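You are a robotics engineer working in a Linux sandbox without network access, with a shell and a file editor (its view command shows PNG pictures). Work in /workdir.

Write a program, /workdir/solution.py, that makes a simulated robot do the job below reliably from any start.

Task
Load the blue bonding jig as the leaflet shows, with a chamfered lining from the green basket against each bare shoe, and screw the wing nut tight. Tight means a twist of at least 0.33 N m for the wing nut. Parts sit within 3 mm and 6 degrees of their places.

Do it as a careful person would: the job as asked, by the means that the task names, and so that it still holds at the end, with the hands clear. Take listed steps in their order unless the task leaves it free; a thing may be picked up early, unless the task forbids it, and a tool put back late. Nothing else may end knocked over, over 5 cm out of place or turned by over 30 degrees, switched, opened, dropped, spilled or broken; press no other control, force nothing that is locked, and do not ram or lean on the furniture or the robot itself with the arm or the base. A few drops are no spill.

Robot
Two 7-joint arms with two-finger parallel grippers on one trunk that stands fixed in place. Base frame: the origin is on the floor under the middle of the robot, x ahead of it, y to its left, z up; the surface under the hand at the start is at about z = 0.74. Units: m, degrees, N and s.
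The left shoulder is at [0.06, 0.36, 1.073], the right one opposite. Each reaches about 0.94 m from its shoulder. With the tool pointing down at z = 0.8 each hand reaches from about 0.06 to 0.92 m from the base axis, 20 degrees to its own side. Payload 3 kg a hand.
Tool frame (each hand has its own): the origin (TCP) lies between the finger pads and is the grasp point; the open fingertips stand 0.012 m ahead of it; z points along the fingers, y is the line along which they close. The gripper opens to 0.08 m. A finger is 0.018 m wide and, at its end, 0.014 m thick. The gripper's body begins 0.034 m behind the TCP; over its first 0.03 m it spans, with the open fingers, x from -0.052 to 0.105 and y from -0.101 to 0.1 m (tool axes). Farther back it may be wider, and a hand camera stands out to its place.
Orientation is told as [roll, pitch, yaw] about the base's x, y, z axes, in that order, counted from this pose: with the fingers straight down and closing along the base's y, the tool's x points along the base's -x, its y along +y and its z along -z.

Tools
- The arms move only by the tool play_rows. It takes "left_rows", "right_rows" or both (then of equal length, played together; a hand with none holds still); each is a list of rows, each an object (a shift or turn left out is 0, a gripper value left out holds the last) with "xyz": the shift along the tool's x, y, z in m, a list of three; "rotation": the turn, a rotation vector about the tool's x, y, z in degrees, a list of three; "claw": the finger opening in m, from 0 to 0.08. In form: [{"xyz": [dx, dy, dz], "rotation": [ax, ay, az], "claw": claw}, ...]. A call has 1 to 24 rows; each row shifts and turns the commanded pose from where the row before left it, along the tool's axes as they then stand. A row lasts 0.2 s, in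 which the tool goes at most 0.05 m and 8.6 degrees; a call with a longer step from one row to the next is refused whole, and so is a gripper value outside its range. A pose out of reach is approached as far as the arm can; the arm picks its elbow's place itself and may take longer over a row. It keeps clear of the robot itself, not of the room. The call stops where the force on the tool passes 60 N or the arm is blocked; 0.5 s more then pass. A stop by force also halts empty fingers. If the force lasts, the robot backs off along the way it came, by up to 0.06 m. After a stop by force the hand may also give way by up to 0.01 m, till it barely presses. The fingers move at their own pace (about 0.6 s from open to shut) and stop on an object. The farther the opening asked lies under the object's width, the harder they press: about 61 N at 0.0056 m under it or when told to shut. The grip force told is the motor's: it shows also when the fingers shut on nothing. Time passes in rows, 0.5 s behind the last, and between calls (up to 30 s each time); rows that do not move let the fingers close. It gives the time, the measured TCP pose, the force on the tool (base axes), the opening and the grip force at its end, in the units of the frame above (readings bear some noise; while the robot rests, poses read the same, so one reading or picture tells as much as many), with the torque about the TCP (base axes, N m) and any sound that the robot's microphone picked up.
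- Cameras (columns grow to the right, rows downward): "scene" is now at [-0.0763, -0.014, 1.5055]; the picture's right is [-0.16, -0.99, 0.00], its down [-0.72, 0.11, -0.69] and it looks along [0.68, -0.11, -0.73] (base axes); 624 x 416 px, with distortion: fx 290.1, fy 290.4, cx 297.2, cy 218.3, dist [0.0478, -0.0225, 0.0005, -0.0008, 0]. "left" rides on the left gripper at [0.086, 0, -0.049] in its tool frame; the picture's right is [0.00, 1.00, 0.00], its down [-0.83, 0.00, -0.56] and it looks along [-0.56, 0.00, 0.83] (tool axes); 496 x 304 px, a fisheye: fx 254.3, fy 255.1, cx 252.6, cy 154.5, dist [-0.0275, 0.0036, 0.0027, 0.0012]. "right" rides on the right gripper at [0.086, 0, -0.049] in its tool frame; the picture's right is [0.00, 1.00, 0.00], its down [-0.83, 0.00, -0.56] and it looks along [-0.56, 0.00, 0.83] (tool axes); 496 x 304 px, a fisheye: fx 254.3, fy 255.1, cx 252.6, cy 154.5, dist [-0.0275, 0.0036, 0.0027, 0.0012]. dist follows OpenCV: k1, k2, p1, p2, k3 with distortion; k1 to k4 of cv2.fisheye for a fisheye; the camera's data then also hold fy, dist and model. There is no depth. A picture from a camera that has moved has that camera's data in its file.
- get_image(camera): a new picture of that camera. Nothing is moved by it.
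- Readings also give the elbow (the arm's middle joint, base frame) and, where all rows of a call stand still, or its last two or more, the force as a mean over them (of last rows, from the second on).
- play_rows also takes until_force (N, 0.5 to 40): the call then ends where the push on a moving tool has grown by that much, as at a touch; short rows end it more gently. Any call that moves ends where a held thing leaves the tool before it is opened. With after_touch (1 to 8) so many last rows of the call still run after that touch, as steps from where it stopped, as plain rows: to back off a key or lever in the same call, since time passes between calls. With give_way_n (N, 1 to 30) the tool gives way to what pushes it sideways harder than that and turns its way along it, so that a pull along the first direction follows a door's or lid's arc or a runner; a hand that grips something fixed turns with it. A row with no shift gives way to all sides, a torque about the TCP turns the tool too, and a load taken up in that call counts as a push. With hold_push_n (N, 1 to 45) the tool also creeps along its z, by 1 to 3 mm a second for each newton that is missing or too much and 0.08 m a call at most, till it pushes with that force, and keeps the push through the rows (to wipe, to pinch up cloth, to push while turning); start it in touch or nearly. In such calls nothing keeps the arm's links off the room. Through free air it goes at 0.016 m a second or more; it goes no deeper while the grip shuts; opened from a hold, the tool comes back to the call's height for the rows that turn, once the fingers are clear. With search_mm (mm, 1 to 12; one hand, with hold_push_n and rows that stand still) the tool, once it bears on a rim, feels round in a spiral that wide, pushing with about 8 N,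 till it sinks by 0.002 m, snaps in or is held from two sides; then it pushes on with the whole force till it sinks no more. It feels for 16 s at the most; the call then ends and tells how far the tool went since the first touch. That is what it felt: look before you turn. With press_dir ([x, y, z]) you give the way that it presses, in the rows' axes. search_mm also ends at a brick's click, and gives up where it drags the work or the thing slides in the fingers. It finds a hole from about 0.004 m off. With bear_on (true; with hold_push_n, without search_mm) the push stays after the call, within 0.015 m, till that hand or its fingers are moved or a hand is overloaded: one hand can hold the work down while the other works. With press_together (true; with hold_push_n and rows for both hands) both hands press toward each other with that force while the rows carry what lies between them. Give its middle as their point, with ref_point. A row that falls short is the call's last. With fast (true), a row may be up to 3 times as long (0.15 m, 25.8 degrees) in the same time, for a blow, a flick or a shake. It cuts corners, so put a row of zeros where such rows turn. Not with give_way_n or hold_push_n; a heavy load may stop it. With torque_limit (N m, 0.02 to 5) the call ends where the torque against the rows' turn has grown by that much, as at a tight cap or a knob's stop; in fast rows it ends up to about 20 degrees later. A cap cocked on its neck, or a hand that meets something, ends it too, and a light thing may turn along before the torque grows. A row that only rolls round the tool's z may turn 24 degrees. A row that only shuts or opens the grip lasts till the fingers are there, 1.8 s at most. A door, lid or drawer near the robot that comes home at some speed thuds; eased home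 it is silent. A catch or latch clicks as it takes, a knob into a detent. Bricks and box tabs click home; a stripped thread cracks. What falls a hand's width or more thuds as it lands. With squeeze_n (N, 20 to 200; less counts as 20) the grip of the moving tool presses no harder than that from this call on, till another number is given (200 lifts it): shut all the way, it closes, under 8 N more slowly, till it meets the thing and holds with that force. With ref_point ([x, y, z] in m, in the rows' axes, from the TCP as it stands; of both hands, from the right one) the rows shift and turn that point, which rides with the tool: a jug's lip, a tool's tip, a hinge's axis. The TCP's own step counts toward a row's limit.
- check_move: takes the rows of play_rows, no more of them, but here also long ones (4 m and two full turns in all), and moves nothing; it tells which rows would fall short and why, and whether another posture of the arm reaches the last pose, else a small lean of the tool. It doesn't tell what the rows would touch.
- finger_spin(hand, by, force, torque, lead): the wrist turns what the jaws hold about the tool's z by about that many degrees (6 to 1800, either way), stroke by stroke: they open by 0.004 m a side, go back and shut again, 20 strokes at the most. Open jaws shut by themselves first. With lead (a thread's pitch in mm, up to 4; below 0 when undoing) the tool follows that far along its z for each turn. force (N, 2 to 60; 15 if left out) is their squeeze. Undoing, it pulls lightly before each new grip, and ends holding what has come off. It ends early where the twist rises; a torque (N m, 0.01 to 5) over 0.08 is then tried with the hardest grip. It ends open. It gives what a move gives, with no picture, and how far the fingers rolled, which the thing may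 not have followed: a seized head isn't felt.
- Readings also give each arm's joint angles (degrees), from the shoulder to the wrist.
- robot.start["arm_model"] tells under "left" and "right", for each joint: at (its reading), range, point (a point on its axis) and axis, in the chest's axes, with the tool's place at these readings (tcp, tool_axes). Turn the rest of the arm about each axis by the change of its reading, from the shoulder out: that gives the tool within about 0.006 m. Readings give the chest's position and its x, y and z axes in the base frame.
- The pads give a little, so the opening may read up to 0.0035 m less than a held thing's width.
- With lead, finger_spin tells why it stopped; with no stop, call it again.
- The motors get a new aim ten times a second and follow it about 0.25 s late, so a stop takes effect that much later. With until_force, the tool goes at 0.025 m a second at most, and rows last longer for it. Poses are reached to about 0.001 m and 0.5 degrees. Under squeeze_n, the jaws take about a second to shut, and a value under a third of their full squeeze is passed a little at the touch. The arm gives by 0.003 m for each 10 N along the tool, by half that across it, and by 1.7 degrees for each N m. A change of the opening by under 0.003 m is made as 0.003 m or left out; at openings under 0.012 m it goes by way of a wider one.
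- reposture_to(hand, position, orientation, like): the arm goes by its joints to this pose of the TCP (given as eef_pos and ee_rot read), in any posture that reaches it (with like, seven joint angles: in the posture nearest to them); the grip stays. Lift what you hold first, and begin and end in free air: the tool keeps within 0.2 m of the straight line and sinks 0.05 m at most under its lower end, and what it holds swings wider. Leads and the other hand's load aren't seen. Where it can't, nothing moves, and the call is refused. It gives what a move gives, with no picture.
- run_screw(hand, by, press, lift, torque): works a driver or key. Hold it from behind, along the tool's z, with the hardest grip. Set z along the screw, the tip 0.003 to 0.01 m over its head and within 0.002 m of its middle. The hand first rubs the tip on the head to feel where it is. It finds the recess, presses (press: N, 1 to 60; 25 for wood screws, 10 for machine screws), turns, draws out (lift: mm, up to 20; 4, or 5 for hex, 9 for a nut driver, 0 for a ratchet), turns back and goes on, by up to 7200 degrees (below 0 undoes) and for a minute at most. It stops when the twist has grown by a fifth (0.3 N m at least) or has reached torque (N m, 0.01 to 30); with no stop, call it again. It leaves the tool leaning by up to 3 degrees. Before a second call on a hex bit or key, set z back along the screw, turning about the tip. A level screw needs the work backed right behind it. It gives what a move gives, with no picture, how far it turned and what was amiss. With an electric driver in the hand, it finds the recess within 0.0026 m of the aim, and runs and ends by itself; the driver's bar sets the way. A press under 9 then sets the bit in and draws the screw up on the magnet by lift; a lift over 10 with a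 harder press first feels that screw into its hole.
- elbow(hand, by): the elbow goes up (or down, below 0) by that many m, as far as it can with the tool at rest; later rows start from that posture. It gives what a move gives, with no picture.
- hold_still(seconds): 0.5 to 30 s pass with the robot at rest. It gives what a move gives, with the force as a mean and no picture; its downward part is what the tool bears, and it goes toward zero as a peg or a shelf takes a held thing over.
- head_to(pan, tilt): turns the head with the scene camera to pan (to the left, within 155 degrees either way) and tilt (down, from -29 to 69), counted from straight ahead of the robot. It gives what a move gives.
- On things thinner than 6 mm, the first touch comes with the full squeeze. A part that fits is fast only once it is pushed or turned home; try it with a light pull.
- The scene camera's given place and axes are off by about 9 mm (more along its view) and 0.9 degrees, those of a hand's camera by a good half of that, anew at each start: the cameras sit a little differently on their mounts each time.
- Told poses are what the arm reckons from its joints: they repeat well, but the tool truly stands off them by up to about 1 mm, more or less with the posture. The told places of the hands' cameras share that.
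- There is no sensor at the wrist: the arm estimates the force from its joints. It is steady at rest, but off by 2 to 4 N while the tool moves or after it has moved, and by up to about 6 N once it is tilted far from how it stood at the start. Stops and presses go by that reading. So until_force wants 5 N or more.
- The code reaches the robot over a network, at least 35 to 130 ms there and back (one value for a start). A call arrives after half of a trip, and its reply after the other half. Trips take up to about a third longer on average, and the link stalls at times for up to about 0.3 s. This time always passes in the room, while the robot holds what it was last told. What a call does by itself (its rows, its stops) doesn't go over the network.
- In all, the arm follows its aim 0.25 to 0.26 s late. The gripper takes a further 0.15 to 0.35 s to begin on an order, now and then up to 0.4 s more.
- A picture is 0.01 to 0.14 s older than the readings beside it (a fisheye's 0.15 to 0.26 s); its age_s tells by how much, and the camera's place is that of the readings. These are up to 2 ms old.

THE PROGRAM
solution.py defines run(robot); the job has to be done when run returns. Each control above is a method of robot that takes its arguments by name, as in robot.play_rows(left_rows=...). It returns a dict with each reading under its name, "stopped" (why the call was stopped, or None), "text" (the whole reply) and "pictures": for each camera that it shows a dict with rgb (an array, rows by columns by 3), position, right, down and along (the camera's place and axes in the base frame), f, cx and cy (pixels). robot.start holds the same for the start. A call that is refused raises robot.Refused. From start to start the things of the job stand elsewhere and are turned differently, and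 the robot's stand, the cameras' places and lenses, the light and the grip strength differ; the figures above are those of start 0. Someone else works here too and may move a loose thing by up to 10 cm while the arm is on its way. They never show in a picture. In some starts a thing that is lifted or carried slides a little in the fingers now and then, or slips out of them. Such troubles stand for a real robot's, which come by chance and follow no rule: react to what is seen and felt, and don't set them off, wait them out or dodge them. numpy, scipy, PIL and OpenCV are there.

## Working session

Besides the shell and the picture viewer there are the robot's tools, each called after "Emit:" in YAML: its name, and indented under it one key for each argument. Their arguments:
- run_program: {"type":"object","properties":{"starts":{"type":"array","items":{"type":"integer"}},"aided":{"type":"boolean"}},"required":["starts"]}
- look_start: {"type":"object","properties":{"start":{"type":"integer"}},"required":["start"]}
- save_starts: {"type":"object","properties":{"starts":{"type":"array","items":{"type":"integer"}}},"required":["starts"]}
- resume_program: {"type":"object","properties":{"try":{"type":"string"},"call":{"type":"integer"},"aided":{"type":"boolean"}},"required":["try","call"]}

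Start 0 reads:
time: 0.0
left_eef_pos: [0.6339, 0.2599, 1.0917]
left_ee_rot: [0.0, 0.0, 0.0]
left_ft_force: [0.0, 0.0, 0.0]
left_moment: [0.0, 0.0, 0.0]
left_grip_width: 0.08
left_grasp_force: 0.0
left_joint angles: [6.7, 5.3, 3.3, 108.9, -0.3, 65.9, 10.1]
left_elbow: [0.169, 0.3421, 1.38]
right_eef_pos: [0.5777, -0.2998, 1.0636]
right_ee_rot: [0.1, -0.1, 0.4]
right_ft_force: [0.0, 0.0, 0.0]
right_moment: [0.0, 0.0, 0.0]
right_grip_width: 0.08
right_grasp_force: 0.0
right_joint angles: [4.6, -4.1, 1.9, 124.5, 0.3, 59.5, 6.0]
right_elbow: [0.12, -0.352, 1.3938]
chest position: [-0.0, 0.0, 1.0729]
chest axes: [[1.0, 0.0005, 0.0], [-0.0005, 1.0, 0.0], [0.0, 0.0, 1.0]]
head pan, tilt: [-9.0, 46.6]
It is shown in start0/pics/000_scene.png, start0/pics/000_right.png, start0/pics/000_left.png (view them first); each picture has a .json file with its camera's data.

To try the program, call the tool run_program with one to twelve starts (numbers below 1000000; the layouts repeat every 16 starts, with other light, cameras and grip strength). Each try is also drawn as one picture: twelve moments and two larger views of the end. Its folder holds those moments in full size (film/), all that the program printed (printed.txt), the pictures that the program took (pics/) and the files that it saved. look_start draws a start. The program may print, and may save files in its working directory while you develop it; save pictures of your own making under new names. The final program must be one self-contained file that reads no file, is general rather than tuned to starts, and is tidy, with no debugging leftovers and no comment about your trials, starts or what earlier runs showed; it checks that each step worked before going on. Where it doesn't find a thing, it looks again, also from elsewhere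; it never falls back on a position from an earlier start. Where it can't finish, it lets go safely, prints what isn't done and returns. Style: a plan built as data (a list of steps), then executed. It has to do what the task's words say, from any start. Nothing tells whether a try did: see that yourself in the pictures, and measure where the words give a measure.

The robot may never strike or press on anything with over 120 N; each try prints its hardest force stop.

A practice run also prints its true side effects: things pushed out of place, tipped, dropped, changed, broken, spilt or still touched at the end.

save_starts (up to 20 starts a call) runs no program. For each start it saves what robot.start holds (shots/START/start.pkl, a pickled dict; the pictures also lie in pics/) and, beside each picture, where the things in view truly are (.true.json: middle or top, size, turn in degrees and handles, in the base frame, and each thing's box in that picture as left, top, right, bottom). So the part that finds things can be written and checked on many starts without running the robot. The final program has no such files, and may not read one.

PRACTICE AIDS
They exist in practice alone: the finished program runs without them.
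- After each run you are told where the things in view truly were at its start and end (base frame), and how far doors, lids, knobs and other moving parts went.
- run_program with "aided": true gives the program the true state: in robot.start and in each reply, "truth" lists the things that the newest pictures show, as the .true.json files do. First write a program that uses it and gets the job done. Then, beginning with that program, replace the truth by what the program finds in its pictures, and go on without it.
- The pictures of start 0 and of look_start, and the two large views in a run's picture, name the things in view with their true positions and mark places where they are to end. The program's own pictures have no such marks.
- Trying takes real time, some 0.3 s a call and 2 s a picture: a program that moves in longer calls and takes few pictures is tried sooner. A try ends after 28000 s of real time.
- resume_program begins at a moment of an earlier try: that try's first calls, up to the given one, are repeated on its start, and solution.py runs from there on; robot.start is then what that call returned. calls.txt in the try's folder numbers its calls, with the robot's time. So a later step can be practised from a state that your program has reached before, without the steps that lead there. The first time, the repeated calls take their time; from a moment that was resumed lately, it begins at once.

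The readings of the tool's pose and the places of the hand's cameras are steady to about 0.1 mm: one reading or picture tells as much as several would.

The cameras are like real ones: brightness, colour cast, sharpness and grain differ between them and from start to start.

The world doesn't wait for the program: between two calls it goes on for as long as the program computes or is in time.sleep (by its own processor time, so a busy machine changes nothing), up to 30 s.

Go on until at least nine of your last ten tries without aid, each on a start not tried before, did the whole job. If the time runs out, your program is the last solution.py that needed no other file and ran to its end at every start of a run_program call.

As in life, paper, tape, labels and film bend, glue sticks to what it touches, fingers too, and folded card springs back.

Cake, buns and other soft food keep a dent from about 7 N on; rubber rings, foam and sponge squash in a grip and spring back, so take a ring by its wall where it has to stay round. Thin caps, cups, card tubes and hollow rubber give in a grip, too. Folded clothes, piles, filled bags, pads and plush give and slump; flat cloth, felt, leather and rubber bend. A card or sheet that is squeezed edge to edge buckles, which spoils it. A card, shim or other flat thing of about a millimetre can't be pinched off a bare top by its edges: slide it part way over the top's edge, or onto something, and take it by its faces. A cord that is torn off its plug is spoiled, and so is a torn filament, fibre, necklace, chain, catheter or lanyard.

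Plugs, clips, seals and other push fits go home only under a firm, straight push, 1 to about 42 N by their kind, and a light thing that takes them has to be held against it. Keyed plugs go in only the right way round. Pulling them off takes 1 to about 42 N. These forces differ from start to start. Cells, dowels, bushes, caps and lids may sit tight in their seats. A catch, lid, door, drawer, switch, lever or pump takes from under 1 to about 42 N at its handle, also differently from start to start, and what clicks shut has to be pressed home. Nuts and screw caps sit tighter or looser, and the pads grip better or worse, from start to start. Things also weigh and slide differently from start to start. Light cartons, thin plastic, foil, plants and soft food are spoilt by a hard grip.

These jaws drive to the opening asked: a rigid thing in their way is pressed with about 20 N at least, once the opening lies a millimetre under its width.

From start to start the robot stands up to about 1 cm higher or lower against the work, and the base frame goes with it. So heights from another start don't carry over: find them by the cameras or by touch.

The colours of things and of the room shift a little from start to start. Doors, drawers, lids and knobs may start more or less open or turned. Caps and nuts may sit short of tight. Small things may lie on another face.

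```bash
cd /workdir; ls -laR . | head -50; cat start0/pics/*.json; nproc; free -g; python3 -c "import cv2, scipy, numpy; print(cv2.__version__, scipy.__version__, numpy.__version__)"
```

```text
.:
total 16
drwxr-xr-x  4 agent agent 4096 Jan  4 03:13 .
drwxr-xr-x 22 root  root  4096 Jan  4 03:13 ..
drwxr-xr-x  2 agent agent 4096 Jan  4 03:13 pics
drwxr-xr-x  3 agent agent 4096 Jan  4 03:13 start0

./pics:
total 8
drwxr-xr-x 2 agent agent 4096 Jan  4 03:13 .
drwxr-xr-x 4 agent agent 4096 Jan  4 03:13 ..

./start0:
total 12
drwxr-xr-x 3 agent agent 4096 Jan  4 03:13 .
drwxr-xr-x 4 agent agent 4096 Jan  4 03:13 ..
drwxr-xr-x 2 agent agent 4096 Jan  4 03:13 pics

./start0/pics:
total 900
drwxr-xr-x 2 agent agent   4096 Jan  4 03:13 .
drwxr-xr-x 3 agent agent   4096 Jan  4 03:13 ..
-rw-r--r-- 1 agent agent    270 Jan  1  1970 000_left.json
-rw-r--r-- 1 agent agent 263787 Jan  1  1970 000_left.png
-rw-r--r-- 1 agent agent    269 Jan  1  1970 000_right.json
-rw-r--r-- 1 agent agent 261405 Jan  1  1970 000_right.png
-rw-r--r-- 1 agent agent    279 Jan  1  1970 000_scene.json
-rw-r--r-- 1 agent agent 370914 Jan  1  1970 000_scene.png
{"position": [0.5484, 0.2599, 1.1407], "right": [0.0008, 1.0, 0.001], "down": [0.8268, -0.0012, 0.5625], "along": [0.5624, 0.0004, -0.8268], "f": 254.3, "cx": 252.6, "cy": 154.5, "fy": 255.1, "dist": [-0.0275, 0.0036, 0.0027, 0.0012], "model": "fisheye", "age_s": 0.203}{"position": [0.4915, -0.2998, 1.1136], "right": [-0.0079, 1.0, 0.0025], "down": [0.826, 0.005, 0.5637], "along": [0.5636, 0.0065, -0.826], "f": 254.3, "cx": 252.6, "cy": 154.5, "fy": 255.1, "dist": [-0.0275, 0.0036, 0.0027, 0.0012], "model": "fisheye", "age_s": 0.193}{"position": [-0.0763, -0.014, 1.5055], "right": [-0.1566, -0.9877, 0.0], "down": [-0.7175, 0.1138, -0.6872], "along":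 [0.6787, -0.1076, -0.7265], "f": 290.1, "cx": 297.2, "cy": 218.3, "fy": 290.4, "dist": [0.0478, -0.0225, 0.0005, -0.0008, 0], "model": "radial", "age_s": 0.046}2
               total        used        free      shared  buff/cache   available
Mem:               3           0           3           0           0           3
Swap:              0           0           0
4.12.0 1.16.1 2.3.5
```

View /workdir/start0/pics/000_scene.png

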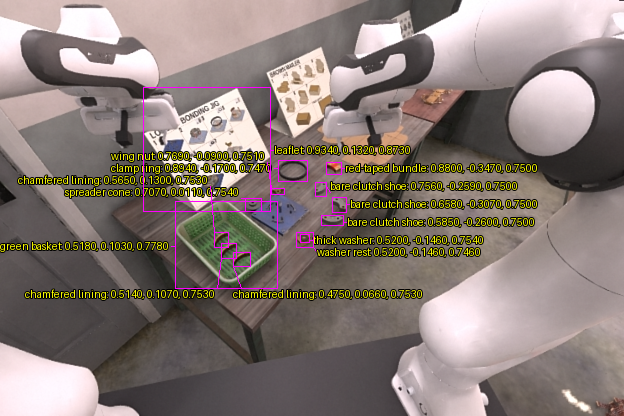

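View /workdir/start0/pics/000_right.png

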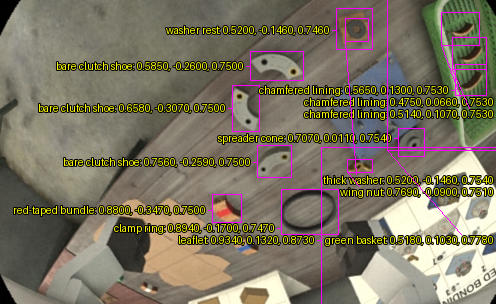

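View /workdir/start0/pics/000_left.png

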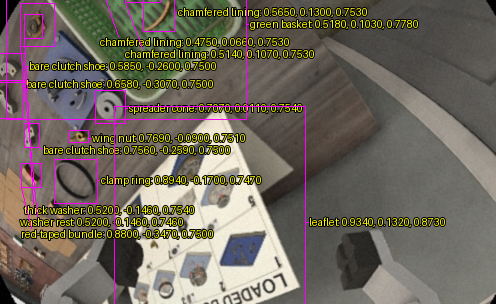

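Emit:
save_starts:
  starts: [0,1,2,3,4,5,6,7,8,9,10,11,12,13,14,15]

```text
shots/0: start.pkl, pics/000_scene.true.json, pics/000_right.true.json, pics/000_left.true.json
shots/1: start.pkl, pics/000_scene.true.json, pics/000_right.true.json, pics/000_left.true.json
shots/2: start.pkl, pics/000_scene.true.json, pics/000_right.true.json, pics/000_left.true.json
shots/3: start.pkl, pics/000_scene.true.json, pics/000_right.true.json, pics/000_left.true.json
shots/4: start.pkl, pics/000_scene.true.json, pics/000_right.true.json, pics/000_left.true.json
shots/5: start.pkl, pics/000_scene.true.json, pics/000_right.true.json, pics/000_left.true.json
shots/6: start.pkl, pics/000_scene.true.json, pics/000_right.true.json, pics/000_left.true.json
shots/7: start.pkl, pics/000_scene.true.json, pics/000_right.true.json, pics/000_left.true.json
shots/8: start.pkl, pics/000_scene.true.json, pics/000_right.true.json, pics/000_left.true.json
shots/9: start.pkl, pics/000_scene.true.json, pics/000_right.true.json, pics/000_left.true.json
shots/10: start.pkl, pics/000_scene.true.json, pics/000_right.true.json, pics/000_left.true.json
shots/11: start.pkl, pics/000_scene.true.json, pics/000_right.true.json, pics/000_left.true.json
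shots/12: start.pkl, pics/000_scene.true.json, pics/000_right.true.json, pics/000_left.true.json
shots/13: start.pkl, pics/000_scene.true.json, pics/000_right.true.json, pics/000_left.true.json
shots/14: start.pkl, pics/000_scene.true.json, pics/000_right.true.json, pics/000_left.true.json
shots/15: start.pkl, pics/000_scene.true.json, pics/000_right.true.json, pics/000_left.true.json
```

Emit:
look_start:
  start: 1

```text
time: 0.0
left_eef_pos: [0.5706, 0.3754, 1.0438]
left_ee_rot: [0.0, 0.0, -0.1]
left_ft_force: [0.0, 0.0, 0.0]
left_moment: [0.0, 0.0, 0.0]
left_grip_width: 0.0799
left_grasp_force: 0.0
left_joint angles: [-3.7, -4.6, 1.9, 128.2, 0.2, 56.3, -2.0]
left_elbow: [0.117, 0.3611, 1.3951]
right_eef_pos: [0.6777, -0.1458, 1.0934]
right_ee_rot: [-0.1, 0.0, 0.1]
right_ft_force: [0.0, 0.0, 0.0]
right_moment: [0.0, 0.0, 0.0]
right_grip_width: 0.0799
right_grasp_force: 0.0
right_joint angles: [15.4, 18.0, 4.3, 91.1, -1.5, 71.0, 19.9]
right_elbow: [0.228, -0.3071, 1.3479]
chest position: [0.0001, -0.0, 1.073]
chest axes: [[1.0, 0.0002, 0.0], [-0.0002, 1.0, 0.0], [0.0, 0.0, 1.0]]
head pan, tilt: [3.4, 45.6]
pictures: runs/002_start1/pics/000_scene.png, runs/002_start1/pics/000_right.png, runs/002_start1/pics/000_left.png
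```

```bash
cd /workdir; ls shots/0/pics; cat shots/0/pics/000_scene.true.json; echo; python3 -c "
import pickle
d=pickle.load(open('shots/0/start.pkl','rb'))
for k,v in d.items():
    if k=='pictures':
        for c,p in v.items(): print(c,{a:(b if a!='rgb' else b.shape) for a,b in p.items()})
    else: print(k,repr(v))
"
```

```text
000_left.json
000_left.png
000_left.true.json
000_right.json
000_right.png
000_right.true.json
000_scene.json
000_scene.png
000_scene.true.json
{"time_s": 0.0, "things": [{"name": "clamp ring", "centre": [0.894, -0.17, 0.747], "size": [0.122, 0.122, 0.014], "yaw": -131.0, "tilt": 0, "foot_top_z": [0.74, 0.754], "box": [278, 160, 307, 181]}, {"name": "spreader cone", "centre": [0.707, 0.011, 0.754], "size": [0.058, 0.058, 0.026], "yaw": -70.0, "tilt": 1, "foot_top_z": [0.74, 0.767], "box": [245, 198, 261, 211]}, {"name": "chamfered lining", "centre": [0.475, 0.066, 0.753], "size": [0.013, 0.059, 0.02], "yaw": 30.0, "tilt": 0, "foot_top_z": [0.743, 0.763], "box": [233, 252, 250, 266]}, {"name": "bare clutch shoe", "centre": [0.585, -0.26, 0.75], "size": [0.033, 0.077, 0.02], "yaw": 168.0, "tilt": 0, "foot_top_z": [0.74, 0.76], "box": [321, 215, 343, 225]}, {"name": "chamfered lining", "centre": [0.514, 0.107, 0.753], "size": [0.013, 0.059, 0.02], "yaw": 37.0, "tilt": 0, "foot_top_z": [0.743, 0.763], "box": [221, 243, 236, 258]}, {"name": "bare clutch shoe", "centre": [0.658, -0.307, 0.75], "size": [0.033, 0.077, 0.02], "yaw": -68.0, "tilt": 0, "foot_top_z": [0.74, 0.76], "box": [332, 197, 346, 212]}, {"name": "chamfered lining", "centre": [0.565, 0.13, 0.753], "size": [0.013, 0.059, 0.02], "yaw": 44.0, "tilt": 0, "foot_top_z": [0.743, 0.763], "box": [214, 232, 228, 247]}, {"name": "bare clutch shoe", "centre": [0.756, -0.259, 0.75], "size":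 [0.033, 0.077, 0.02], "yaw": -137.0, "tilt": 0, "foot_top_z": [0.74, 0.76], "box": [315, 182, 326, 196]}, {"name": "thick washer", "centre": [0.52, -0.146, 0.754], "size": [0.03, 0.03, 0.004], "yaw": 112.0, "tilt": 0, "foot_top_z": [0.752, 0.756], "box": [300, 234, 309, 242]}, {"name": "wing nut", "centre": [0.769, -0.09, 0.751], "size": [0.05, 0.021, 0.023], "yaw": 95.0, "tilt": 0, "foot_top_z": [0.74, 0.763], "box": [271, 188, 284, 194]}, {"name": "washer rest", "centre": [0.52, -0.146, 0.746], "size": [0.044, 0.044, 0.012], "yaw": -68.0, "tilt": 0, "foot_top_z": [0.74, 0.752], "box": [296, 232, 313, 247]}, {"name": "green basket", "centre": [0.518, 0.103, 0.778], "size": [0.294, 0.2, 0.076], "yaw": 36.0, "tilt": 0, "foot_top_z": [0.74, 0.816], "box": [175, 201, 277, 288]}, {"name": "leaflet", "centre": [0.934, 0.132, 0.873], "size": [0.42, 0.193, 0.265], "yaw": -46.0, "tilt": 0, "foot_top_z": [0.74, 1.005], "box": [143, 87, 270, 211]}, {"name": "red-taped bundle", "centre": [0.88, -0.347, 0.75], "size": [0.039, 0.059, 0.02], "yaw": -59.0, "tilt": 0, "foot_top_z": [0.74, 0.76], "box": [326, 162, 341, 174]}]}
stopped None
text 'time: 0.0\nleft_eef_pos: [0.6339, 0.2599, 1.0917]\nleft_ee_rot: [0.0, 0.0, 0.0]\nleft_ft_force: [0.0, 0.0, 0.0]\nleft_moment: [0.0, 0.0, 0.0]\nleft_grip_width: 0.08\nleft_grasp_force: 0.0\nleft_joint angles: [6.7, 5.3, 3.3, 108.9, -0.3, 65.9, 10.1]\nleft_elbow: [0.169, 0.3421, 1.38]\nright_eef_pos: [0.5777, -0.2998, 1.0636]\nright_ee_rot: [0.1, -0.1, 0.4]\nright_ft_force: [0.0, 0.0, 0.0]\nright_moment: [0.0, 0.0, 0.0]\nright_grip_width: 0.08\nright_grasp_force: 0.0\nright_joint angles: [4.6, -4.1, 1.9, 124.5, 0.3, 59.5, 6.0]\nright_elbow: [0.12, -0.352, 1.3938]\nchest position: [-0.0, 0.0, 1.0729]\nchest axes: [[1.0, 0.0005, 0.0], [-0.0005, 1.0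, 0.0], [0.0, 0.0, 1.0]]\nhead pan, tilt: [-9.0, 46.6]'
time 0.0
left_eef_pos [0.6339, 0.2599, 1.0917]
left_ee_rot [0.0, 0.0, 0.0]
left_ft_force [0.0, 0.0, 0.0]
left_moment [0.0, 0.0, 0.0]
left_grip_width 0.08
left_grasp_force 0.0
left_joint angles [6.7, 5.3, 3.3, 108.9, -0.3, 65.9, 10.1]
left_elbow [0.169, 0.3421, 1.38]
right_eef_pos [0.5777, -0.2998, 1.0636]
right_ee_rot [0.1, -0.1, 0.4]
right_ft_force [0.0, 0.0, 0.0]
right_moment [0.0, 0.0, 0.0]
right_grip_width 0.08
right_grasp_force 0.0
right_joint angles [4.6, -4.1, 1.9, 124.5, 0.3, 59.5, 6.0]
right_elbow [0.12, -0.352, 1.3938]
chest position [-0.0, 0.0, 1.0729]
chest axes [[1.0, 0.0005, 0.0], [-0.0005, 1.0, 0.0], [0.0, 0.0, 1.0]]
head pan, tilt [-9.0, 46.6]
scene {'position': array([-0.0763, -0.014 ,  1.5055]), 'right': array([-0.1566, -0.9877,  0.    ]), 'down': array([-0.7175,  0.1138, -0.6872]), 'along': array([ 0.6787, -0.1076, -0.7265]), 'f': 290.1, 'cx': 297.2, 'cy': 218.3, 'fy': 290.4, 'dist': array([ 0.0478, -0.0225,  0.0005, -0.0008,  0.    ]), 'model': 'radial', 'age_s': 0.046, 'rgb': (416, 624, 3)}
right {'position': array([ 0.4915, -0.2998,  1.1136]), 'right': array([-0.0079,  1.    ,  0.0025]), 'down': array([0.826 , 0.005 , 0.5637]), 'along': array([ 0.5636,  0.0065, -0.826 ]), 'f': 254.3, 'cx': 252.6, 'cy': 154.5, 'fy': 255.1, 'dist': array([-0.0275,  0.0036,  0.0027,  0.0012]), 'model': 'fisheye', 'age_s': 0.193, 'rgb': (304, 496, 3)}
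left {'position': array([0.5484, 0.2599, 1.1407]), 'right': array([8.e-04, 1.e+00, 1.e-03]), 'down': array([ 0.8268, -0.0012,  0.5625]), 'along': array([ 5.624e-01,  4.000e-04, -8.268e-01]), 'f': 254.3, 'cx': 252.6, 'cy': 154.5, 'fy': 255.1, 'dist': array([-0.0275,  0.0036,  0.0027,  0.0012]), 'model': 'fisheye', 'age_s': 0.203, 'rgb': (304, 496, 3)}
arm_model {'left': {'at': [6.72, 5.25, 3.33, 108.88, -0.32, 65.89, 10.1], 'range': [[-164.0, 164.0], [-99.0, 99.0], [-164.0, 164.0], [6.0, 174.0], [-164.0, 164.0], [-33.0, 179.0], [-209.0, 119.0]], 'point': [[0.06, 0.36, 0.0], [0.06, 0.36, 0.0], [0.0887, 0.3566, 0.3147], [0.1696, 0.3423, 0.3071], [0.5479, 0.2749, 0.2255], [0.5479, 0.2749, 0.2255], [0.6345, 0.2594, 0.1185]], 'axis': [[0.0, 0.0, -1.0], [0.117, 0.9931, 0.0], [-0.0909, 0.0107, -0.9958], [0.1742, 0.9847, -0.0053], [-0.8984, 0.1611, 0.4087], [0.1765, 0.9843, -0.0002], [0.0002, 0.0001, 1.0]], 'slides': [False, False, False, False, False, False, False], 'tcp': [0.6344, 0.2594, 0.0185], 'tool_axes': [[-1.0, 0.0011, 0.0002], [0.0011, 1.0, -0.0001], [-0.0002, -0.0001, -1.0]]}, 'right': {'at': [4.63, -4.08, 1.92, 124.51, 0.26, 59.48, 6.0], 'range': [[-164.0, 164.0], [-99.0, 99.0], [-164.0, 164.0], [6.0, 174.0], [-164.0, 164.0], [-33.0, 179.0], [-209.0, 119.0]], 'point': [[0.06, -0.36, 0.0], [0.06, -0.36, 0.0], [0.0376, -0.3618, 0.3152], [0.1193, -0.3524, 0.3211], [0.4898, -0.3102, 0.1977], [0.4898, -0.3102, 0.1977], [0.5774, -0.3002, 0.0908]], 'axis': [[0.0, 0.0, 1.0], [-0.0807, 0.9967, 0.0], [-0.071, -0.0057, 0.9975], [-0.1139, 0.9935, -0.0024], [0.8568, 0.097, -0.5065], [-0.1117, 0.9937, 0.0015], [0.0013, 0.0016, -1.0]], 'slides': [False, False, False, False, False, False, False], 'tcp': [0.5775, -0.3001, -0.0092], 'tool_axes': [[-1.0, -0.0072, -0.0013], [-0.0072, 1.0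, 0.0016], [0.0013, 0.0016, -1.0]]}}
```

View /workdir/runs/002_start1/pics/000_scene.png

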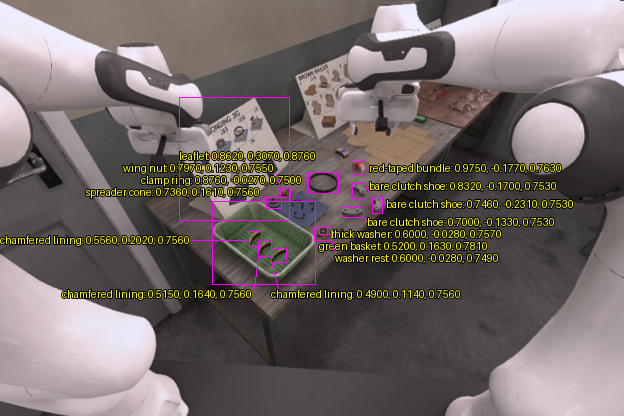

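```bash
cd /workdir; mkdir -p v dev; python3 -c "
import json,cv2,numpy as np
for s in range(16):
    t=json.load(open(f'shots/{s}/pics/000_scene.true.json'))['things']
    print('--',s)
    for x in sorted(t,key=lambda x:x['name']): print('  ',x['name'][:14],x['centre'],x['yaw'],x['tilt'], x['size'] if s<3 or x['name'] in('green basket',) else '', [ (k,v) for k,v in x.items() if k not in ('name','centre','size','yaw','tilt','foot_top_z','box')] or '')
" | head -90
python3 -c "
import cv2,numpy as np
for k in range(2):
  ims=[cv2.imread(f'/workdir/shots/{s}/pics/000_scene.png')[50:330,100:480] for s in range(8*k,8*k+8)]
  ims=[cv2.resize(i,None,fx=1.3,fy=1.3,interpolation=cv2.INTER_CUBIC) for i in ims]
  cv2.imwrite(f'/workdir/v/all{k}.png',np.vstack([np.hstack(ims[:4]),np.hstack(ims[4:])]))
"
```

```text
-- 0
   bare clutch sh [0.585, -0.26, 0.75] 168.0 0 [0.033, 0.077, 0.02] 
   bare clutch sh [0.658, -0.307, 0.75] -68.0 0 [0.033, 0.077, 0.02] 
   bare clutch sh [0.756, -0.259, 0.75] -137.0 0 [0.033, 0.077, 0.02] 
   chamfered lini [0.475, 0.066, 0.753] 30.0 0 [0.013, 0.059, 0.02] 
   chamfered lini [0.514, 0.107, 0.753] 37.0 0 [0.013, 0.059, 0.02] 
   chamfered lini [0.565, 0.13, 0.753] 44.0 0 [0.013, 0.059, 0.02] 
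   clamp ring [0.894, -0.17, 0.747] -131.0 0 [0.122, 0.122, 0.014] 
   green basket [0.518, 0.103, 0.778] 36.0 0 [0.294, 0.2, 0.076] 
   leaflet [0.934, 0.132, 0.873] -46.0 0 [0.42, 0.193, 0.265] 
   red-taped bund [0.88, -0.347, 0.75] -59.0 0 [0.039, 0.059, 0.02] 
   spreader cone [0.707, 0.011, 0.754] -70.0 1 [0.058, 0.058, 0.026] 
   thick washer [0.52, -0.146, 0.754] 112.0 0 [0.03, 0.03, 0.004] 
   washer rest [0.52, -0.146, 0.746] -68.0 0 [0.044, 0.044, 0.012] 
   wing nut [0.769, -0.09, 0.751] 95.0 0 [0.05, 0.021, 0.023] 
-- 1
   bare clutch sh [0.7, -0.133, 0.753] -176.0 0 [0.033, 0.077, 0.02] 
   bare clutch sh [0.832, -0.17, 0.753] -55.0 0 [0.033, 0.077, 0.02] 
   bare clutch sh [0.746, -0.231, 0.753] -103.0 0 [0.033, 0.077, 0.02] 
   chamfered lini [0.49, 0.114, 0.756] 47.0 0 [0.013, 0.059, 0.02] 
   chamfered lini [0.515, 0.164, 0.756] 54.0 0 [0.013, 0.059, 0.02] 
   chamfered lini [0.556, 0.202, 0.756] 61.0 0 [0.013, 0.059, 0.02] 
   clamp ring [0.876, -0.027, 0.75] 146.0 0 [0.122, 0.122, 0.014] 
   green basket [0.52, 0.163, 0.781] 53.0 0 [0.294, 0.2, 0.076] 
   leaflet [0.862, 0.307, 0.876] -27.0 0 [0.42, 0.193, 0.265] 
   red-taped bund [0.975, -0.177, 0.763] 130.0 90 [0.039, 0.059, 0.02] 
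   spreader cone [0.736, 0.161, 0.756] 49.0 0 [0.058, 0.058, 0.026] 
   thick washer [0.6, -0.028, 0.757] 144.0 0 [0.03, 0.03, 0.004] 
   washer rest [0.6, -0.028, 0.749] -36.0 0 [0.044, 0.044, 0.012] 
   wing nut [0.797, 0.123, 0.755] -39.0 0 [0.05, 0.021, 0.023] 
-- 2
   bare clutch sh [0.527, -0.061, 0.748] 97.0 0 [0.033, 0.077, 0.02] 
   bare clutch sh [0.393, -0.075, 0.748] -7.0 0 [0.033, 0.077, 0.02] 
   bare clutch sh [0.524, -0.235, 0.748] -74.0 0 [0.033, 0.077, 0.02] 
   blue-taped bun [0.67, -0.348, 0.748] -94.0 0 [0.039, 0.059, 0.02] Traceback (most recent call last):
  File "<string>", line 6, in <module>
    for x in sorted(t,key=lambda x:x['name']): print('  ',x['name'][:14],x['centre'],x['yaw'],x['tilt'], x['size'] if s<3 or x['name'] in('green basket',) else '', [ (k,v) for k,v in x.items() if k not in ('name','centre','size','yaw','tilt','foot_top_z','box')] or '')
                                                                                     ~^^^^^^^
KeyError: 'yaw'
```

View /workdir/v/all0.png

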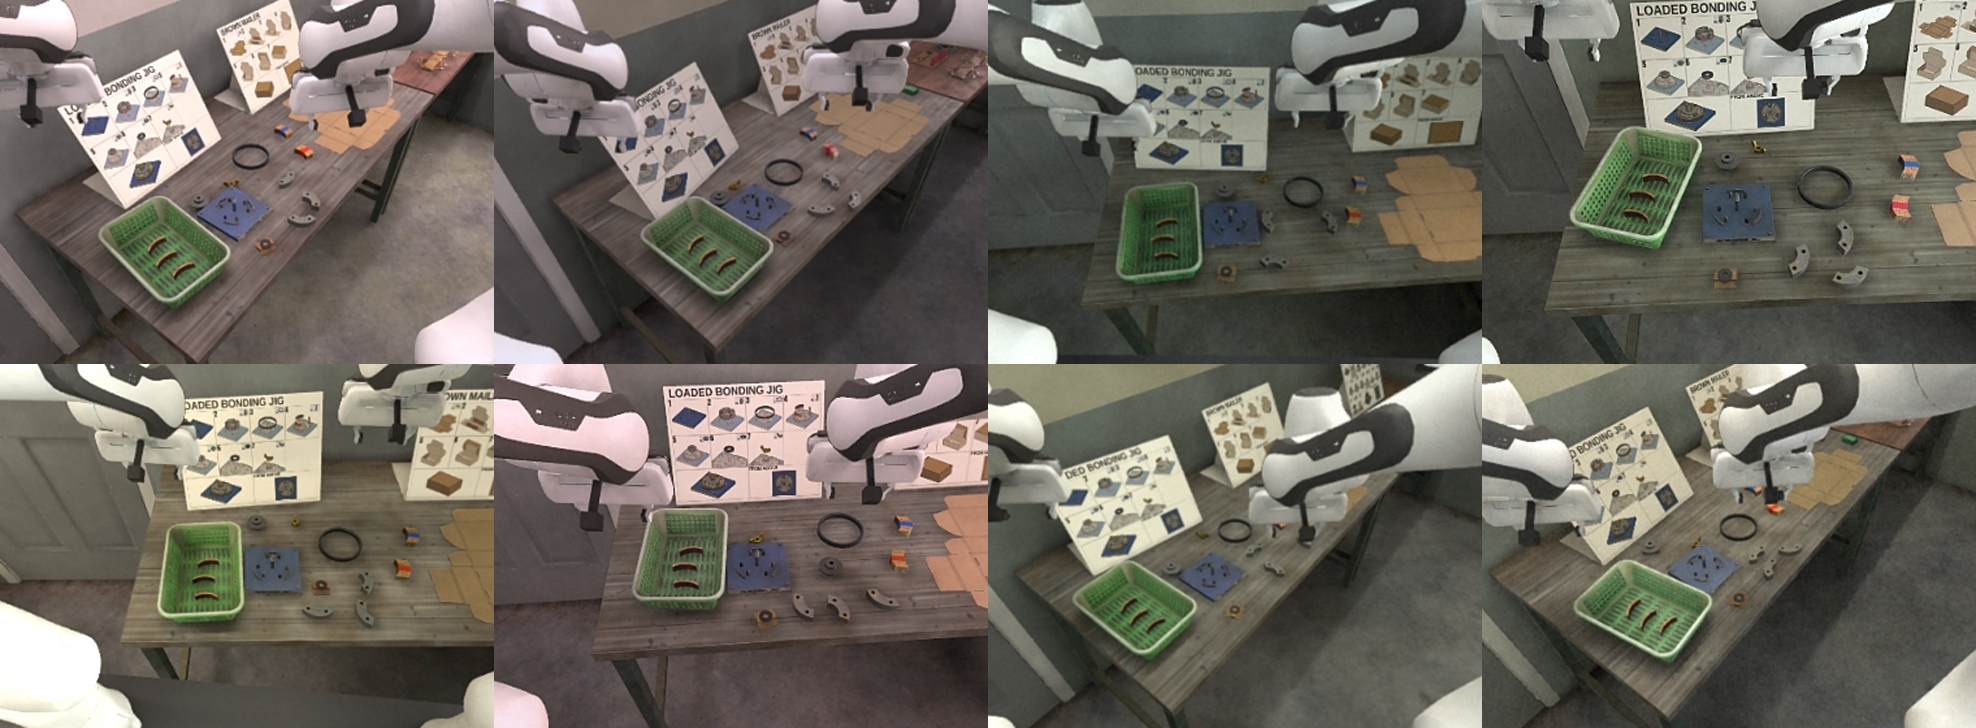

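View /workdir/v/all1.png

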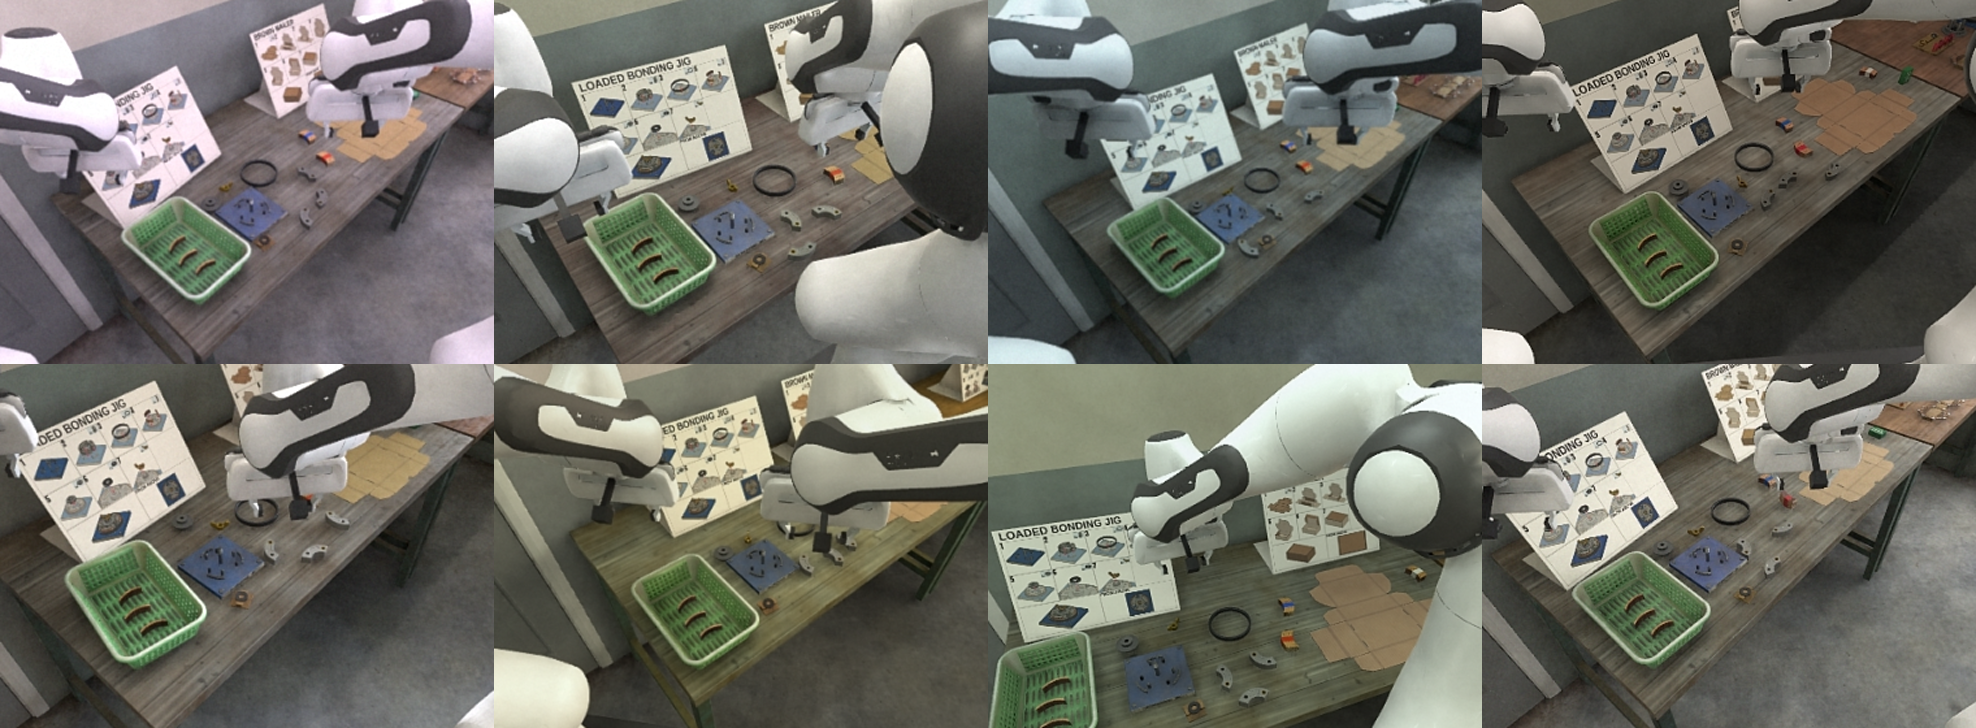

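```bash
cd /workdir; python3 -c "
import json,cv2,numpy as np
names=set()
for s in range(16):
    T={}
    for c in ('scene','left','right'):
        for x in json.load(open(f'shots/{s}/pics/000_{c}.true.json'))['things']:
            p=x.get('centre') or x.get('top')
            T[(x['name'],tuple(p) if p else None)]=x
            names.add(x['name'])
    out=[]
    for (n,p),x in sorted(T.items(),key=lambda k:k[0][0]):
        if 'yaw' not in x:
            if s==2: print(x)
            continue
        if n in('washer rest','leaflet') or 'bundle' in n: continue
        out.append(f\"{n.split()[-1]}({p[0]:.2f},{p[1]:.2f},{x['yaw']:.0f}{',T%d'%x['tilt'] if x['tilt']>2 else ''})\")
    print(s,' '.join(out))
print(names)
"
```

```text
0 shoe(0.58,-0.26,168) shoe(0.66,-0.31,-68) shoe(0.76,-0.26,-137) lining(0.47,0.07,30) lining(0.51,0.11,37) lining(0.56,0.13,44) ring(0.89,-0.17,-131) basket(0.52,0.10,36) cone(0.71,0.01,-70) washer(0.52,-0.15,112) nut(0.77,-0.09,95)
1 shoe(0.70,-0.13,-176) shoe(0.83,-0.17,-55) shoe(0.75,-0.23,-103) lining(0.49,0.11,47) lining(0.52,0.16,54) lining(0.56,0.20,61) ring(0.88,-0.03,146) basket(0.52,0.16,53) cone(0.74,0.16,49) washer(0.60,-0.03,144) nut(0.80,0.12,-39)
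{'name': 'brown mailer left inner wall', 'centre': [0.514, -0.412, 0.739], 'handles': [[0.512, -0.391, 0.739]], 'moves': 'turns', 'axis': [1.0, 0.1, 0.0], 'pivot': [0.517, -0.441, 0.739], 'now': 0.0, 'shut_open': [90.0, 0.0], 'box': [67, 8, 130, 87]}
2 shoe(0.53,-0.06,97) shoe(0.39,-0.07,-7) shoe(0.52,-0.23,-74) lining(0.41,0.21,2) lining(0.46,0.22,9) lining(0.52,0.22,16) ring(0.65,-0.17,104) basket(0.46,0.22,8) cone(0.64,0.07,-162) washer(0.36,0.05,83) nut(0.70,-0.05,-56)
3 shoe(0.37,-0.13,-116) shoe(0.42,-0.23,-97) shoe(0.33,-0.22,-162) lining(0.49,0.21,-22) lining(0.55,0.20,-15) lining(0.60,0.18,-8) ring(0.57,-0.21,20) basket(0.55,0.20,-16) cone(0.65,0.01,90) washer(0.34,0.02,89) nut(0.69,-0.06,39)
4 shoe(0.35,-0.10,179) shoe(0.46,-0.23,-89) shoe(0.36,-0.21,109) lining(0.38,0.18,2) lining(0.43,0.20,9) lining(0.48,0.20,16) ring(0.59,-0.17,118) basket(0.43,0.19,8) cone(0.65,0.08,-5) washer(0.44,-0.11,94) nut(0.67,-0.04,-4)
5 shoe(0.45,-0.09,121) shoe(0.45,-0.17,-60) shoe(0.48,-0.27,147) lining(0.51,0.18,-4) lining(0.56,0.20,3) lining(0.62,0.19,10) ring(0.71,-0.20,86) basket(0.56,0.19,2) cone(0.57,-0.16,-96) washer(0.42,-0.01,111) nut(0.67,0.02,-47)
6 shoe(0.67,-0.18,-41) shoe(0.77,-0.12,40) shoe(0.81,-0.30,115) lining(0.48,0.17,42) lining(0.51,0.22,49) lining(0.55,0.26,56) ring(0.88,-0.07,138) basket(0.51,0.22,48) cone(0.70,0.14,25) washer(0.52,-0.04,161) nut(0.85,0.05,-112)
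7 shoe(0.62,-0.20,69) shoe(0.68,-0.17,49) shoe(0.69,-0.28,-175) lining(0.46,0.09,48) lining(0.48,0.14,55) lining(0.52,0.17,62) ring(0.82,-0.14,133) basket(0.49,0.14,54) cone(0.75,0.14,-49) washer(0.52,-0.10,155) nut(0.75,0.00,146)
8 shoe(0.59,-0.19,94) shoe(0.78,-0.22,-46) shoe(0.67,-0.25,-101) lining(0.43,0.09,40) lining(0.47,0.14,47) lining(0.51,0.17,54) ring(0.80,-0.07,128) basket(0.47,0.14,46) cone(0.66,0.09,135) washer(0.52,-0.07,131) nut(0.73,0.04,124)
9 shoe(0.38,-0.49,173) shoe(0.47,-0.53,-84) shoe(0.45,-0.62,-43) lining(0.49,-0.19,0) lining(0.54,-0.17,7) lining(0.60,-0.18,14) ring(0.62,-0.58,74) basket(0.54,-0.18,6) cone(0.67,-0.34,-5) washer(0.41,-0.39,112) nut(0.66,-0.47,-176)
10 shoe(0.53,0.04,138) shoe(0.68,-0.04,-51) shoe(0.75,-0.16,33) lining(0.47,0.21,39) lining(0.50,0.26,46) lining(0.55,0.29,53) ring(0.84,0.00,121) basket(0.51,0.26,45) cone(0.69,0.20,85) washer(0.57,-0.01,126) nut(0.77,0.11,-40)
11 shoe(0.59,-0.13,67) shoe(0.67,-0.20,37) shoe(0.69,-0.34,-129) lining(0.38,0.13,30) lining(0.42,0.17,37) lining(0.47,0.19,44) ring(0.78,-0.11,28) basket(0.42,0.17,36) cone(0.66,0.12,-133) washer(0.44,-0.03,160) nut(0.66,-0.07,30)
12 shoe(0.68,-0.17,91) shoe(0.66,-0.27,21) shoe(0.77,-0.36,130) lining(0.49,0.12,23) lining(0.53,0.15,30) lining(0.58,0.17,37) ring(0.85,-0.16,142) basket(0.53,0.15,29) cone(0.82,0.04,136) washer(0.54,-0.08,156) nut(0.80,-0.05,-91)
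13 shoe(0.65,-0.04,115) shoe(0.70,-0.12,-42) shoe(0.77,-0.16,-41) lining(0.39,0.17,41) lining(0.42,0.22,48) lining(0.47,0.25,55) ring(0.84,-0.00,-117) basket(0.42,0.22,47) cone(0.66,0.20,93) washer(0.50,0.04,129) nut(0.73,0.14,8)
14 shoe(0.42,-0.17,-89) shoe(0.35,-0.21,-1) shoe(0.44,-0.27,135) lining(0.44,0.21,-5) lining(0.50,0.23,2) lining(0.55,0.22,9) ring(0.59,-0.24,-45) basket(0.50,0.22,1) cone(0.62,0.04,65) washer(0.37,-0.07,96) nut(0.64,-0.09,-50)
15 shoe(0.71,-0.08,-76) shoe(0.63,-0.15,58) shoe(0.78,-0.20,-154) lining(0.45,0.14,36) lining(0.49,0.18,43) lining(0.54,0.21,50) ring(0.88,-0.06,-66) basket(0.49,0.18,42) cone(0.73,0.15,80) washer(0.55,-0.07,144) nut(0.79,0.05,-76)
{'washer rest', 'red-taped bundle', 'blue-taped bundle', 'brown mailer left inner wall', 'green basket', 'door lever', 'thick washer', 'leaflet', 'wing nut', 'spreader cone', 'chamfered lining', 'bare clutch shoe', 'brown mailer left wall top', 'clamp ring'}
```

```bash
cd /workdir; cat > dev/base.py <<'EOF'
import numpy as np, cv2, pickle
from scipy.spatial.transform import Rotation as Rot
R0 = np.diag([-1.0, 1.0, -1.0])
def rpy(r,p,y): return Rot.from_euler('xyz',[r,p,y],degrees=True).as_matrix()@R0
class Bot:
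    def __init__(s, robot):
        s.r=robot; s.last=robot.start; s.n=0
    def pose(s,h):
        return np.array(s.last[h+'_eef_pos']), rpy(*s.last[h+'_ee_rot'])
    def call(s,name,**k):
        s.last=getattr(s.r,name)(**k); return s.last
    def rows(s,h,p1,R1,step=0.045,turn=8.0,claw=None):
        p0,Ra=s.pose(h)
        rv=Rot.from_matrix(Ra.T@R1).as_rotvec(degrees=True)
        n=max(1,int(np.ceil(max(np.linalg.norm(p1-p0)/step,np.linalg.norm(rv)/turn))))
        rows=[];R=Ra
        for i in range(n):
            row={'xyz':(R.T@(p1-p0)/n).tolist(),'rotation':(rv/n).tolist()}
            if claw is not None: row['claw']=claw
            rows.append(row); R=R@Rot.from_rotvec(rv/n,degrees=True).as_matrix()
        return rows
    def move(s,h,p1,R1=None,step=0.045,turn=8.0,claw=None,**k):
        p1=np.array(p1,float)
        if R1 is None: R1=s.pose(h)[1]
        rows=s.rows(h,p1,R1,step,turn,claw)
        for i in range(0,len(rows),24):
            r=s.call('play_rows',**{h+'_rows':rows[i:i+24]},**k)
            if r['stopped']: print('stopped',r['stopped']); break
        return r
    def shot(s,cam,name=None):
        r=s.call('get_image',camera=cam)
        return r['pictures'][cam]
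CAM_P=np.array([0.086,0,-0.049])
CAM_R=np.array([[0,1,0],[-0.8268,0,-0.5625],[-0.5625,0,0.8268]]).T
def cam_pose(eye,target,up=(0,0,1)):
    a=np.array(target,float)-eye; a/=np.linalg.norm(a)
    d=np.array(up,float); d=d-a*(d@a); d/=np.linalg.norm(d)
    r=np.cross(d,a)
    R=np.array([r,d,a]).T@CAM_R.T
    return eye-R@CAM_P,R
EOF
cat > dev/t1.py <<'EOF'
def run(robot):
    b=Bot(robot)
    T={t['name']:t for t in robot.start['truth']}
    print([t['name'] for t in robot.start['truth']])
    L=T['leaflet']; print(L)
    c=np.array(L['centre']); yaw=np.radians(L['yaw'])
    u=np.array([np.cos(yaw),np.sin(yaw),0]); f=np.array([-u[1],u[0],0])
    n=-f*np.cos(np.radians(25))+np.array([0,0,np.sin(np.radians(25))])
    up=f*np.sin(np.radians(25))+np.array([0,0,np.cos(np.radians(25))])
    b.move('right',[0.45,-0.45,1.1],rpy(0,0,0))
    r=None
    for du,dv,d in [(0,0,0.30),(-0.12,0.06,0.17),(0,0.06,0.17),(0.12,0.06,0.17),(0.12,-0.03,0.17),(0,-0.03,0.17),(-0.12,-0.03,0.17)]:
        t=c+du*u+dv*up
        p,R=cam_pose(t+n*d+np.array([0,0,0.03]),t)
        r=b.move('left',p,R); print(p,r['left_eef_pos'],r['left_ee_rot'],list(r['pictures']))
        b.shot('left')
    print(r['text'])
EOF
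cat dev/base.py dev/t1.py > solution.py
```

```text
(no output)
```

Emit:
run_program:
  starts: [5]
  aided: true

```text
start 5: the program crashed; ended at 0 s after 0 calls; force stops 0; side effects: none; picture: runs/003_start5/film.png
truly, at the start (base frame, m): clamp ring middle [0.711, -0.201, 0.752], turned 86.0 degrees; spreader cone middle [0.575, -0.163, 0.758], turned -96.0 degrees; chamfered lining middle [0.506, 0.184, 0.758], turned -4.0 degrees; bare clutch shoe middle [0.45, -0.087, 0.755], turned 121.0 degrees; chamfered lining middle [0.561, 0.196, 0.758], turned 3.0 degrees; bare clutch shoe middle [0.45, -0.169, 0.755], turned -60.0 degrees; chamfered lining middle [0.616, 0.187, 0.758], turned 10.0 degrees; bare clutch shoe middle [0.476, -0.27, 0.755], turned 147.0 degrees; thick washer middle [0.422, -0.005, 0.759], turned 111.0 degrees; wing nut middle [0.667, 0.021, 0.756], turned -47.0 degrees; green basket middle [0.563, 0.191, 0.783], turned 2.0 degrees; red-taped bundle middle [0.601, -0.333, 0.755], turned 85.0 degrees; washer rest middle [0.422, -0.005, 0.751], turned -69.0 degrees; blue-taped bundle middle [0.727, -0.371, 0.755], turned -93.0 degrees; brown mailer left inner wall middle [0.571, -0.437, 0.746], turned to 0.0 degrees (shut 90.0, open 0.0); brown mailer left wall top middle [0.574, -0.468, 0.746], turned to 0.0 degrees (shut 90.0, open 0.0)
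truly, at the end (base frame, m): clamp ring middle [0.711, -0.201, 0.752], turned 86.0 degrees; spreader cone middle [0.575, -0.163, 0.758], turned -96.0 degrees; chamfered lining middle [0.506, 0.184, 0.758], turned -4.0 degrees; bare clutch shoe middle [0.45, -0.087, 0.755], turned 121.0 degrees; chamfered lining middle [0.561, 0.196, 0.758], turned 3.0 degrees; bare clutch shoe middle [0.45, -0.169, 0.755], turned -60.0 degrees; chamfered lining middle [0.616, 0.187, 0.758], turned 10.0 degrees; bare clutch shoe middle [0.476, -0.27, 0.755], turned 147.0 degrees; thick washer middle [0.422, -0.005, 0.759], turned 111.0 degrees; wing nut middle [0.667, 0.021, 0.756], turned -47.0 degrees; green basket middle [0.563, 0.191, 0.783], turned 2.0 degrees; red-taped bundle middle [0.601, -0.333, 0.755], turned 85.0 degrees; washer rest middle [0.422, -0.005, 0.751], turned -69.0 degrees; blue-taped bundle middle [0.727, -0.371, 0.755], turned -93.0 degrees; brown mailer left inner wall middle [0.571, -0.437, 0.746], turned to 0.0 degrees (shut 90.0, open 0.0); brown mailer left wall top middle [0.574, -0.468, 0.746], turned to 0.0 degrees (shut 90.0, open 0.0)
truly, parts that move: brown mailer left inner wall turns from 90 (shut) to 0 (open) degrees: 0 at the start, 0 to 0 on the way, 0 at the end; brown mailer left wall top turns from 90 (shut) to 0 (open) degrees: 0 at the start, 0 to 0 on the way, 0 at the end
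['clamp ring', 'spreader cone', 'chamfered lining', 'bare clutch shoe', 'chamfered lining', 'bare clutch shoe', 'chamfered lining', 'bare clutch shoe', 'thick washer', 'wing nut', 'green basket', 'red-taped bundle', 'washer rest', 'blue-taped bundle', 'brown mailer left inner wall', 'brown mailer left wall top']
Traceback (most recent call last):
  File "solution.py", line 45, in run
    L=T['leaflet']; print(L)
      ~^^^^^^^^^^^
KeyError: 'leaflet'
```

Emit:
run_program:
  starts: [0]
  aided: true

```text
start 0: the program crashed; ended at 6 s after 3 calls; force stops 0; side effects: none; picture: runs/004_start0/film.png
truly, at the start (base frame, m): clamp ring middle [0.894, -0.17, 0.747], turned -131.0 degrees; spreader cone middle [0.707, 0.011, 0.754], turned -70.0 degrees; chamfered lining middle [0.475, 0.066, 0.753], turned 30.0 degrees; bare clutch shoe middle [0.585, -0.26, 0.75], turned 168.0 degrees; chamfered lining middle [0.514, 0.107, 0.753], turned 37.0 degrees; bare clutch shoe middle [0.658, -0.307, 0.75], turned -68.0 degrees; chamfered lining middle [0.565, 0.13, 0.753], turned 44.0 degrees; bare clutch shoe middle [0.756, -0.259, 0.75], turned -137.0 degrees; thick washer middle [0.52, -0.146, 0.754], turned 112.0 degrees; wing nut middle [0.769, -0.09, 0.751], turned 95.0 degrees; washer rest middle [0.52, -0.146, 0.746], turned -68.0 degrees; green basket middle [0.518, 0.103, 0.778], turned 36.0 degrees; leaflet middle [0.934, 0.132, 0.873], turned -46.0 degrees; red-taped bundle middle [0.88, -0.347, 0.75], turned -59.0 degrees
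truly, at the end (base frame, m): clamp ring middle [0.894, -0.17, 0.747], turned -131.0 degrees; spreader cone middle [0.707, 0.011, 0.754], turned -70.0 degrees; chamfered lining middle [0.475, 0.066, 0.753], turned 30.0 degrees; bare clutch shoe middle [0.585, -0.26, 0.75], turned 168.0 degrees; chamfered lining middle [0.514, 0.107, 0.753], turned 37.0 degrees; bare clutch shoe middle [0.658, -0.307, 0.75], turned -68.0 degrees; chamfered lining middle [0.565, 0.13, 0.753], turned 44.0 degrees; bare clutch shoe middle [0.756, -0.259, 0.75], turned -137.0 degrees; thick washer middle [0.52, -0.146, 0.754], turned 112.0 degrees; wing nut middle [0.769, -0.09, 0.751], turned 95.0 degrees; leaflet middle [0.934, 0.132, 0.873], turned -46.0 degrees; green basket middle [0.518, 0.103, 0.778], turned 36.0 degrees; washer rest middle [0.52, -0.146, 0.746], turned -68.0 degrees
['clamp ring', 'spreader cone', 'chamfered lining', 'bare clutch shoe', 'chamfered lining', 'bare clutch shoe', 'chamfered lining', 'bare clutch shoe', 'thick washer', 'wing nut', 'washer rest', 'green basket', 'leaflet', 'red-taped bundle']
{'name': 'leaflet', 'centre': [0.934, 0.132, 0.873], 'size': [0.42, 0.193, 0.265], 'yaw': -46.0, 'tilt': 0, 'foot_top_z': [0.74, 1.005]}
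[0.8094548  0.0117281  1.02310233] [0.8078, 0.012, 1.0231] [-0.4, -26.0, 44.0] []
Traceback (most recent call last):
  File "solution.py", line 55, in run
    r=b.move('left',p,R); print(p,r['left_eef_pos'],r['left_ee_rot'],list(r['pictures']))
  File "solution.py", line 25, in move
    rows=s.rows(h,p1,R1,step,turn,claw)
  File "solution.py", line 13, in rows
    p0,Ra=s.pose(h)
          ~~~~~~^^^
  File "solution.py", line 9, in pose
    return np.array(s.last[h+'_eef_pos']), rpy(*s.last[h+'_ee_rot'])
                    ~~~~~~^^^^^^^^^^^^^^
KeyError: 'left_eef_pos'
```

```bash
cd /workdir; python3 - <<'EOF'
s=open('dev/base.py').read()
s=s.replace("s.last=getattr(s.r,name)(**k); return s.last","r=getattr(s.r,name)(**k); s.last={**s.last,**r}; return r")
open('dev/base.py','w').write(s)
EOF
sed -i "s/        b.shot('left')/        b.shot('left'); print(b.last['text'])/" dev/t1.py
cat dev/base.py dev/t1.py > solution.py
```

```text
(no output)
```

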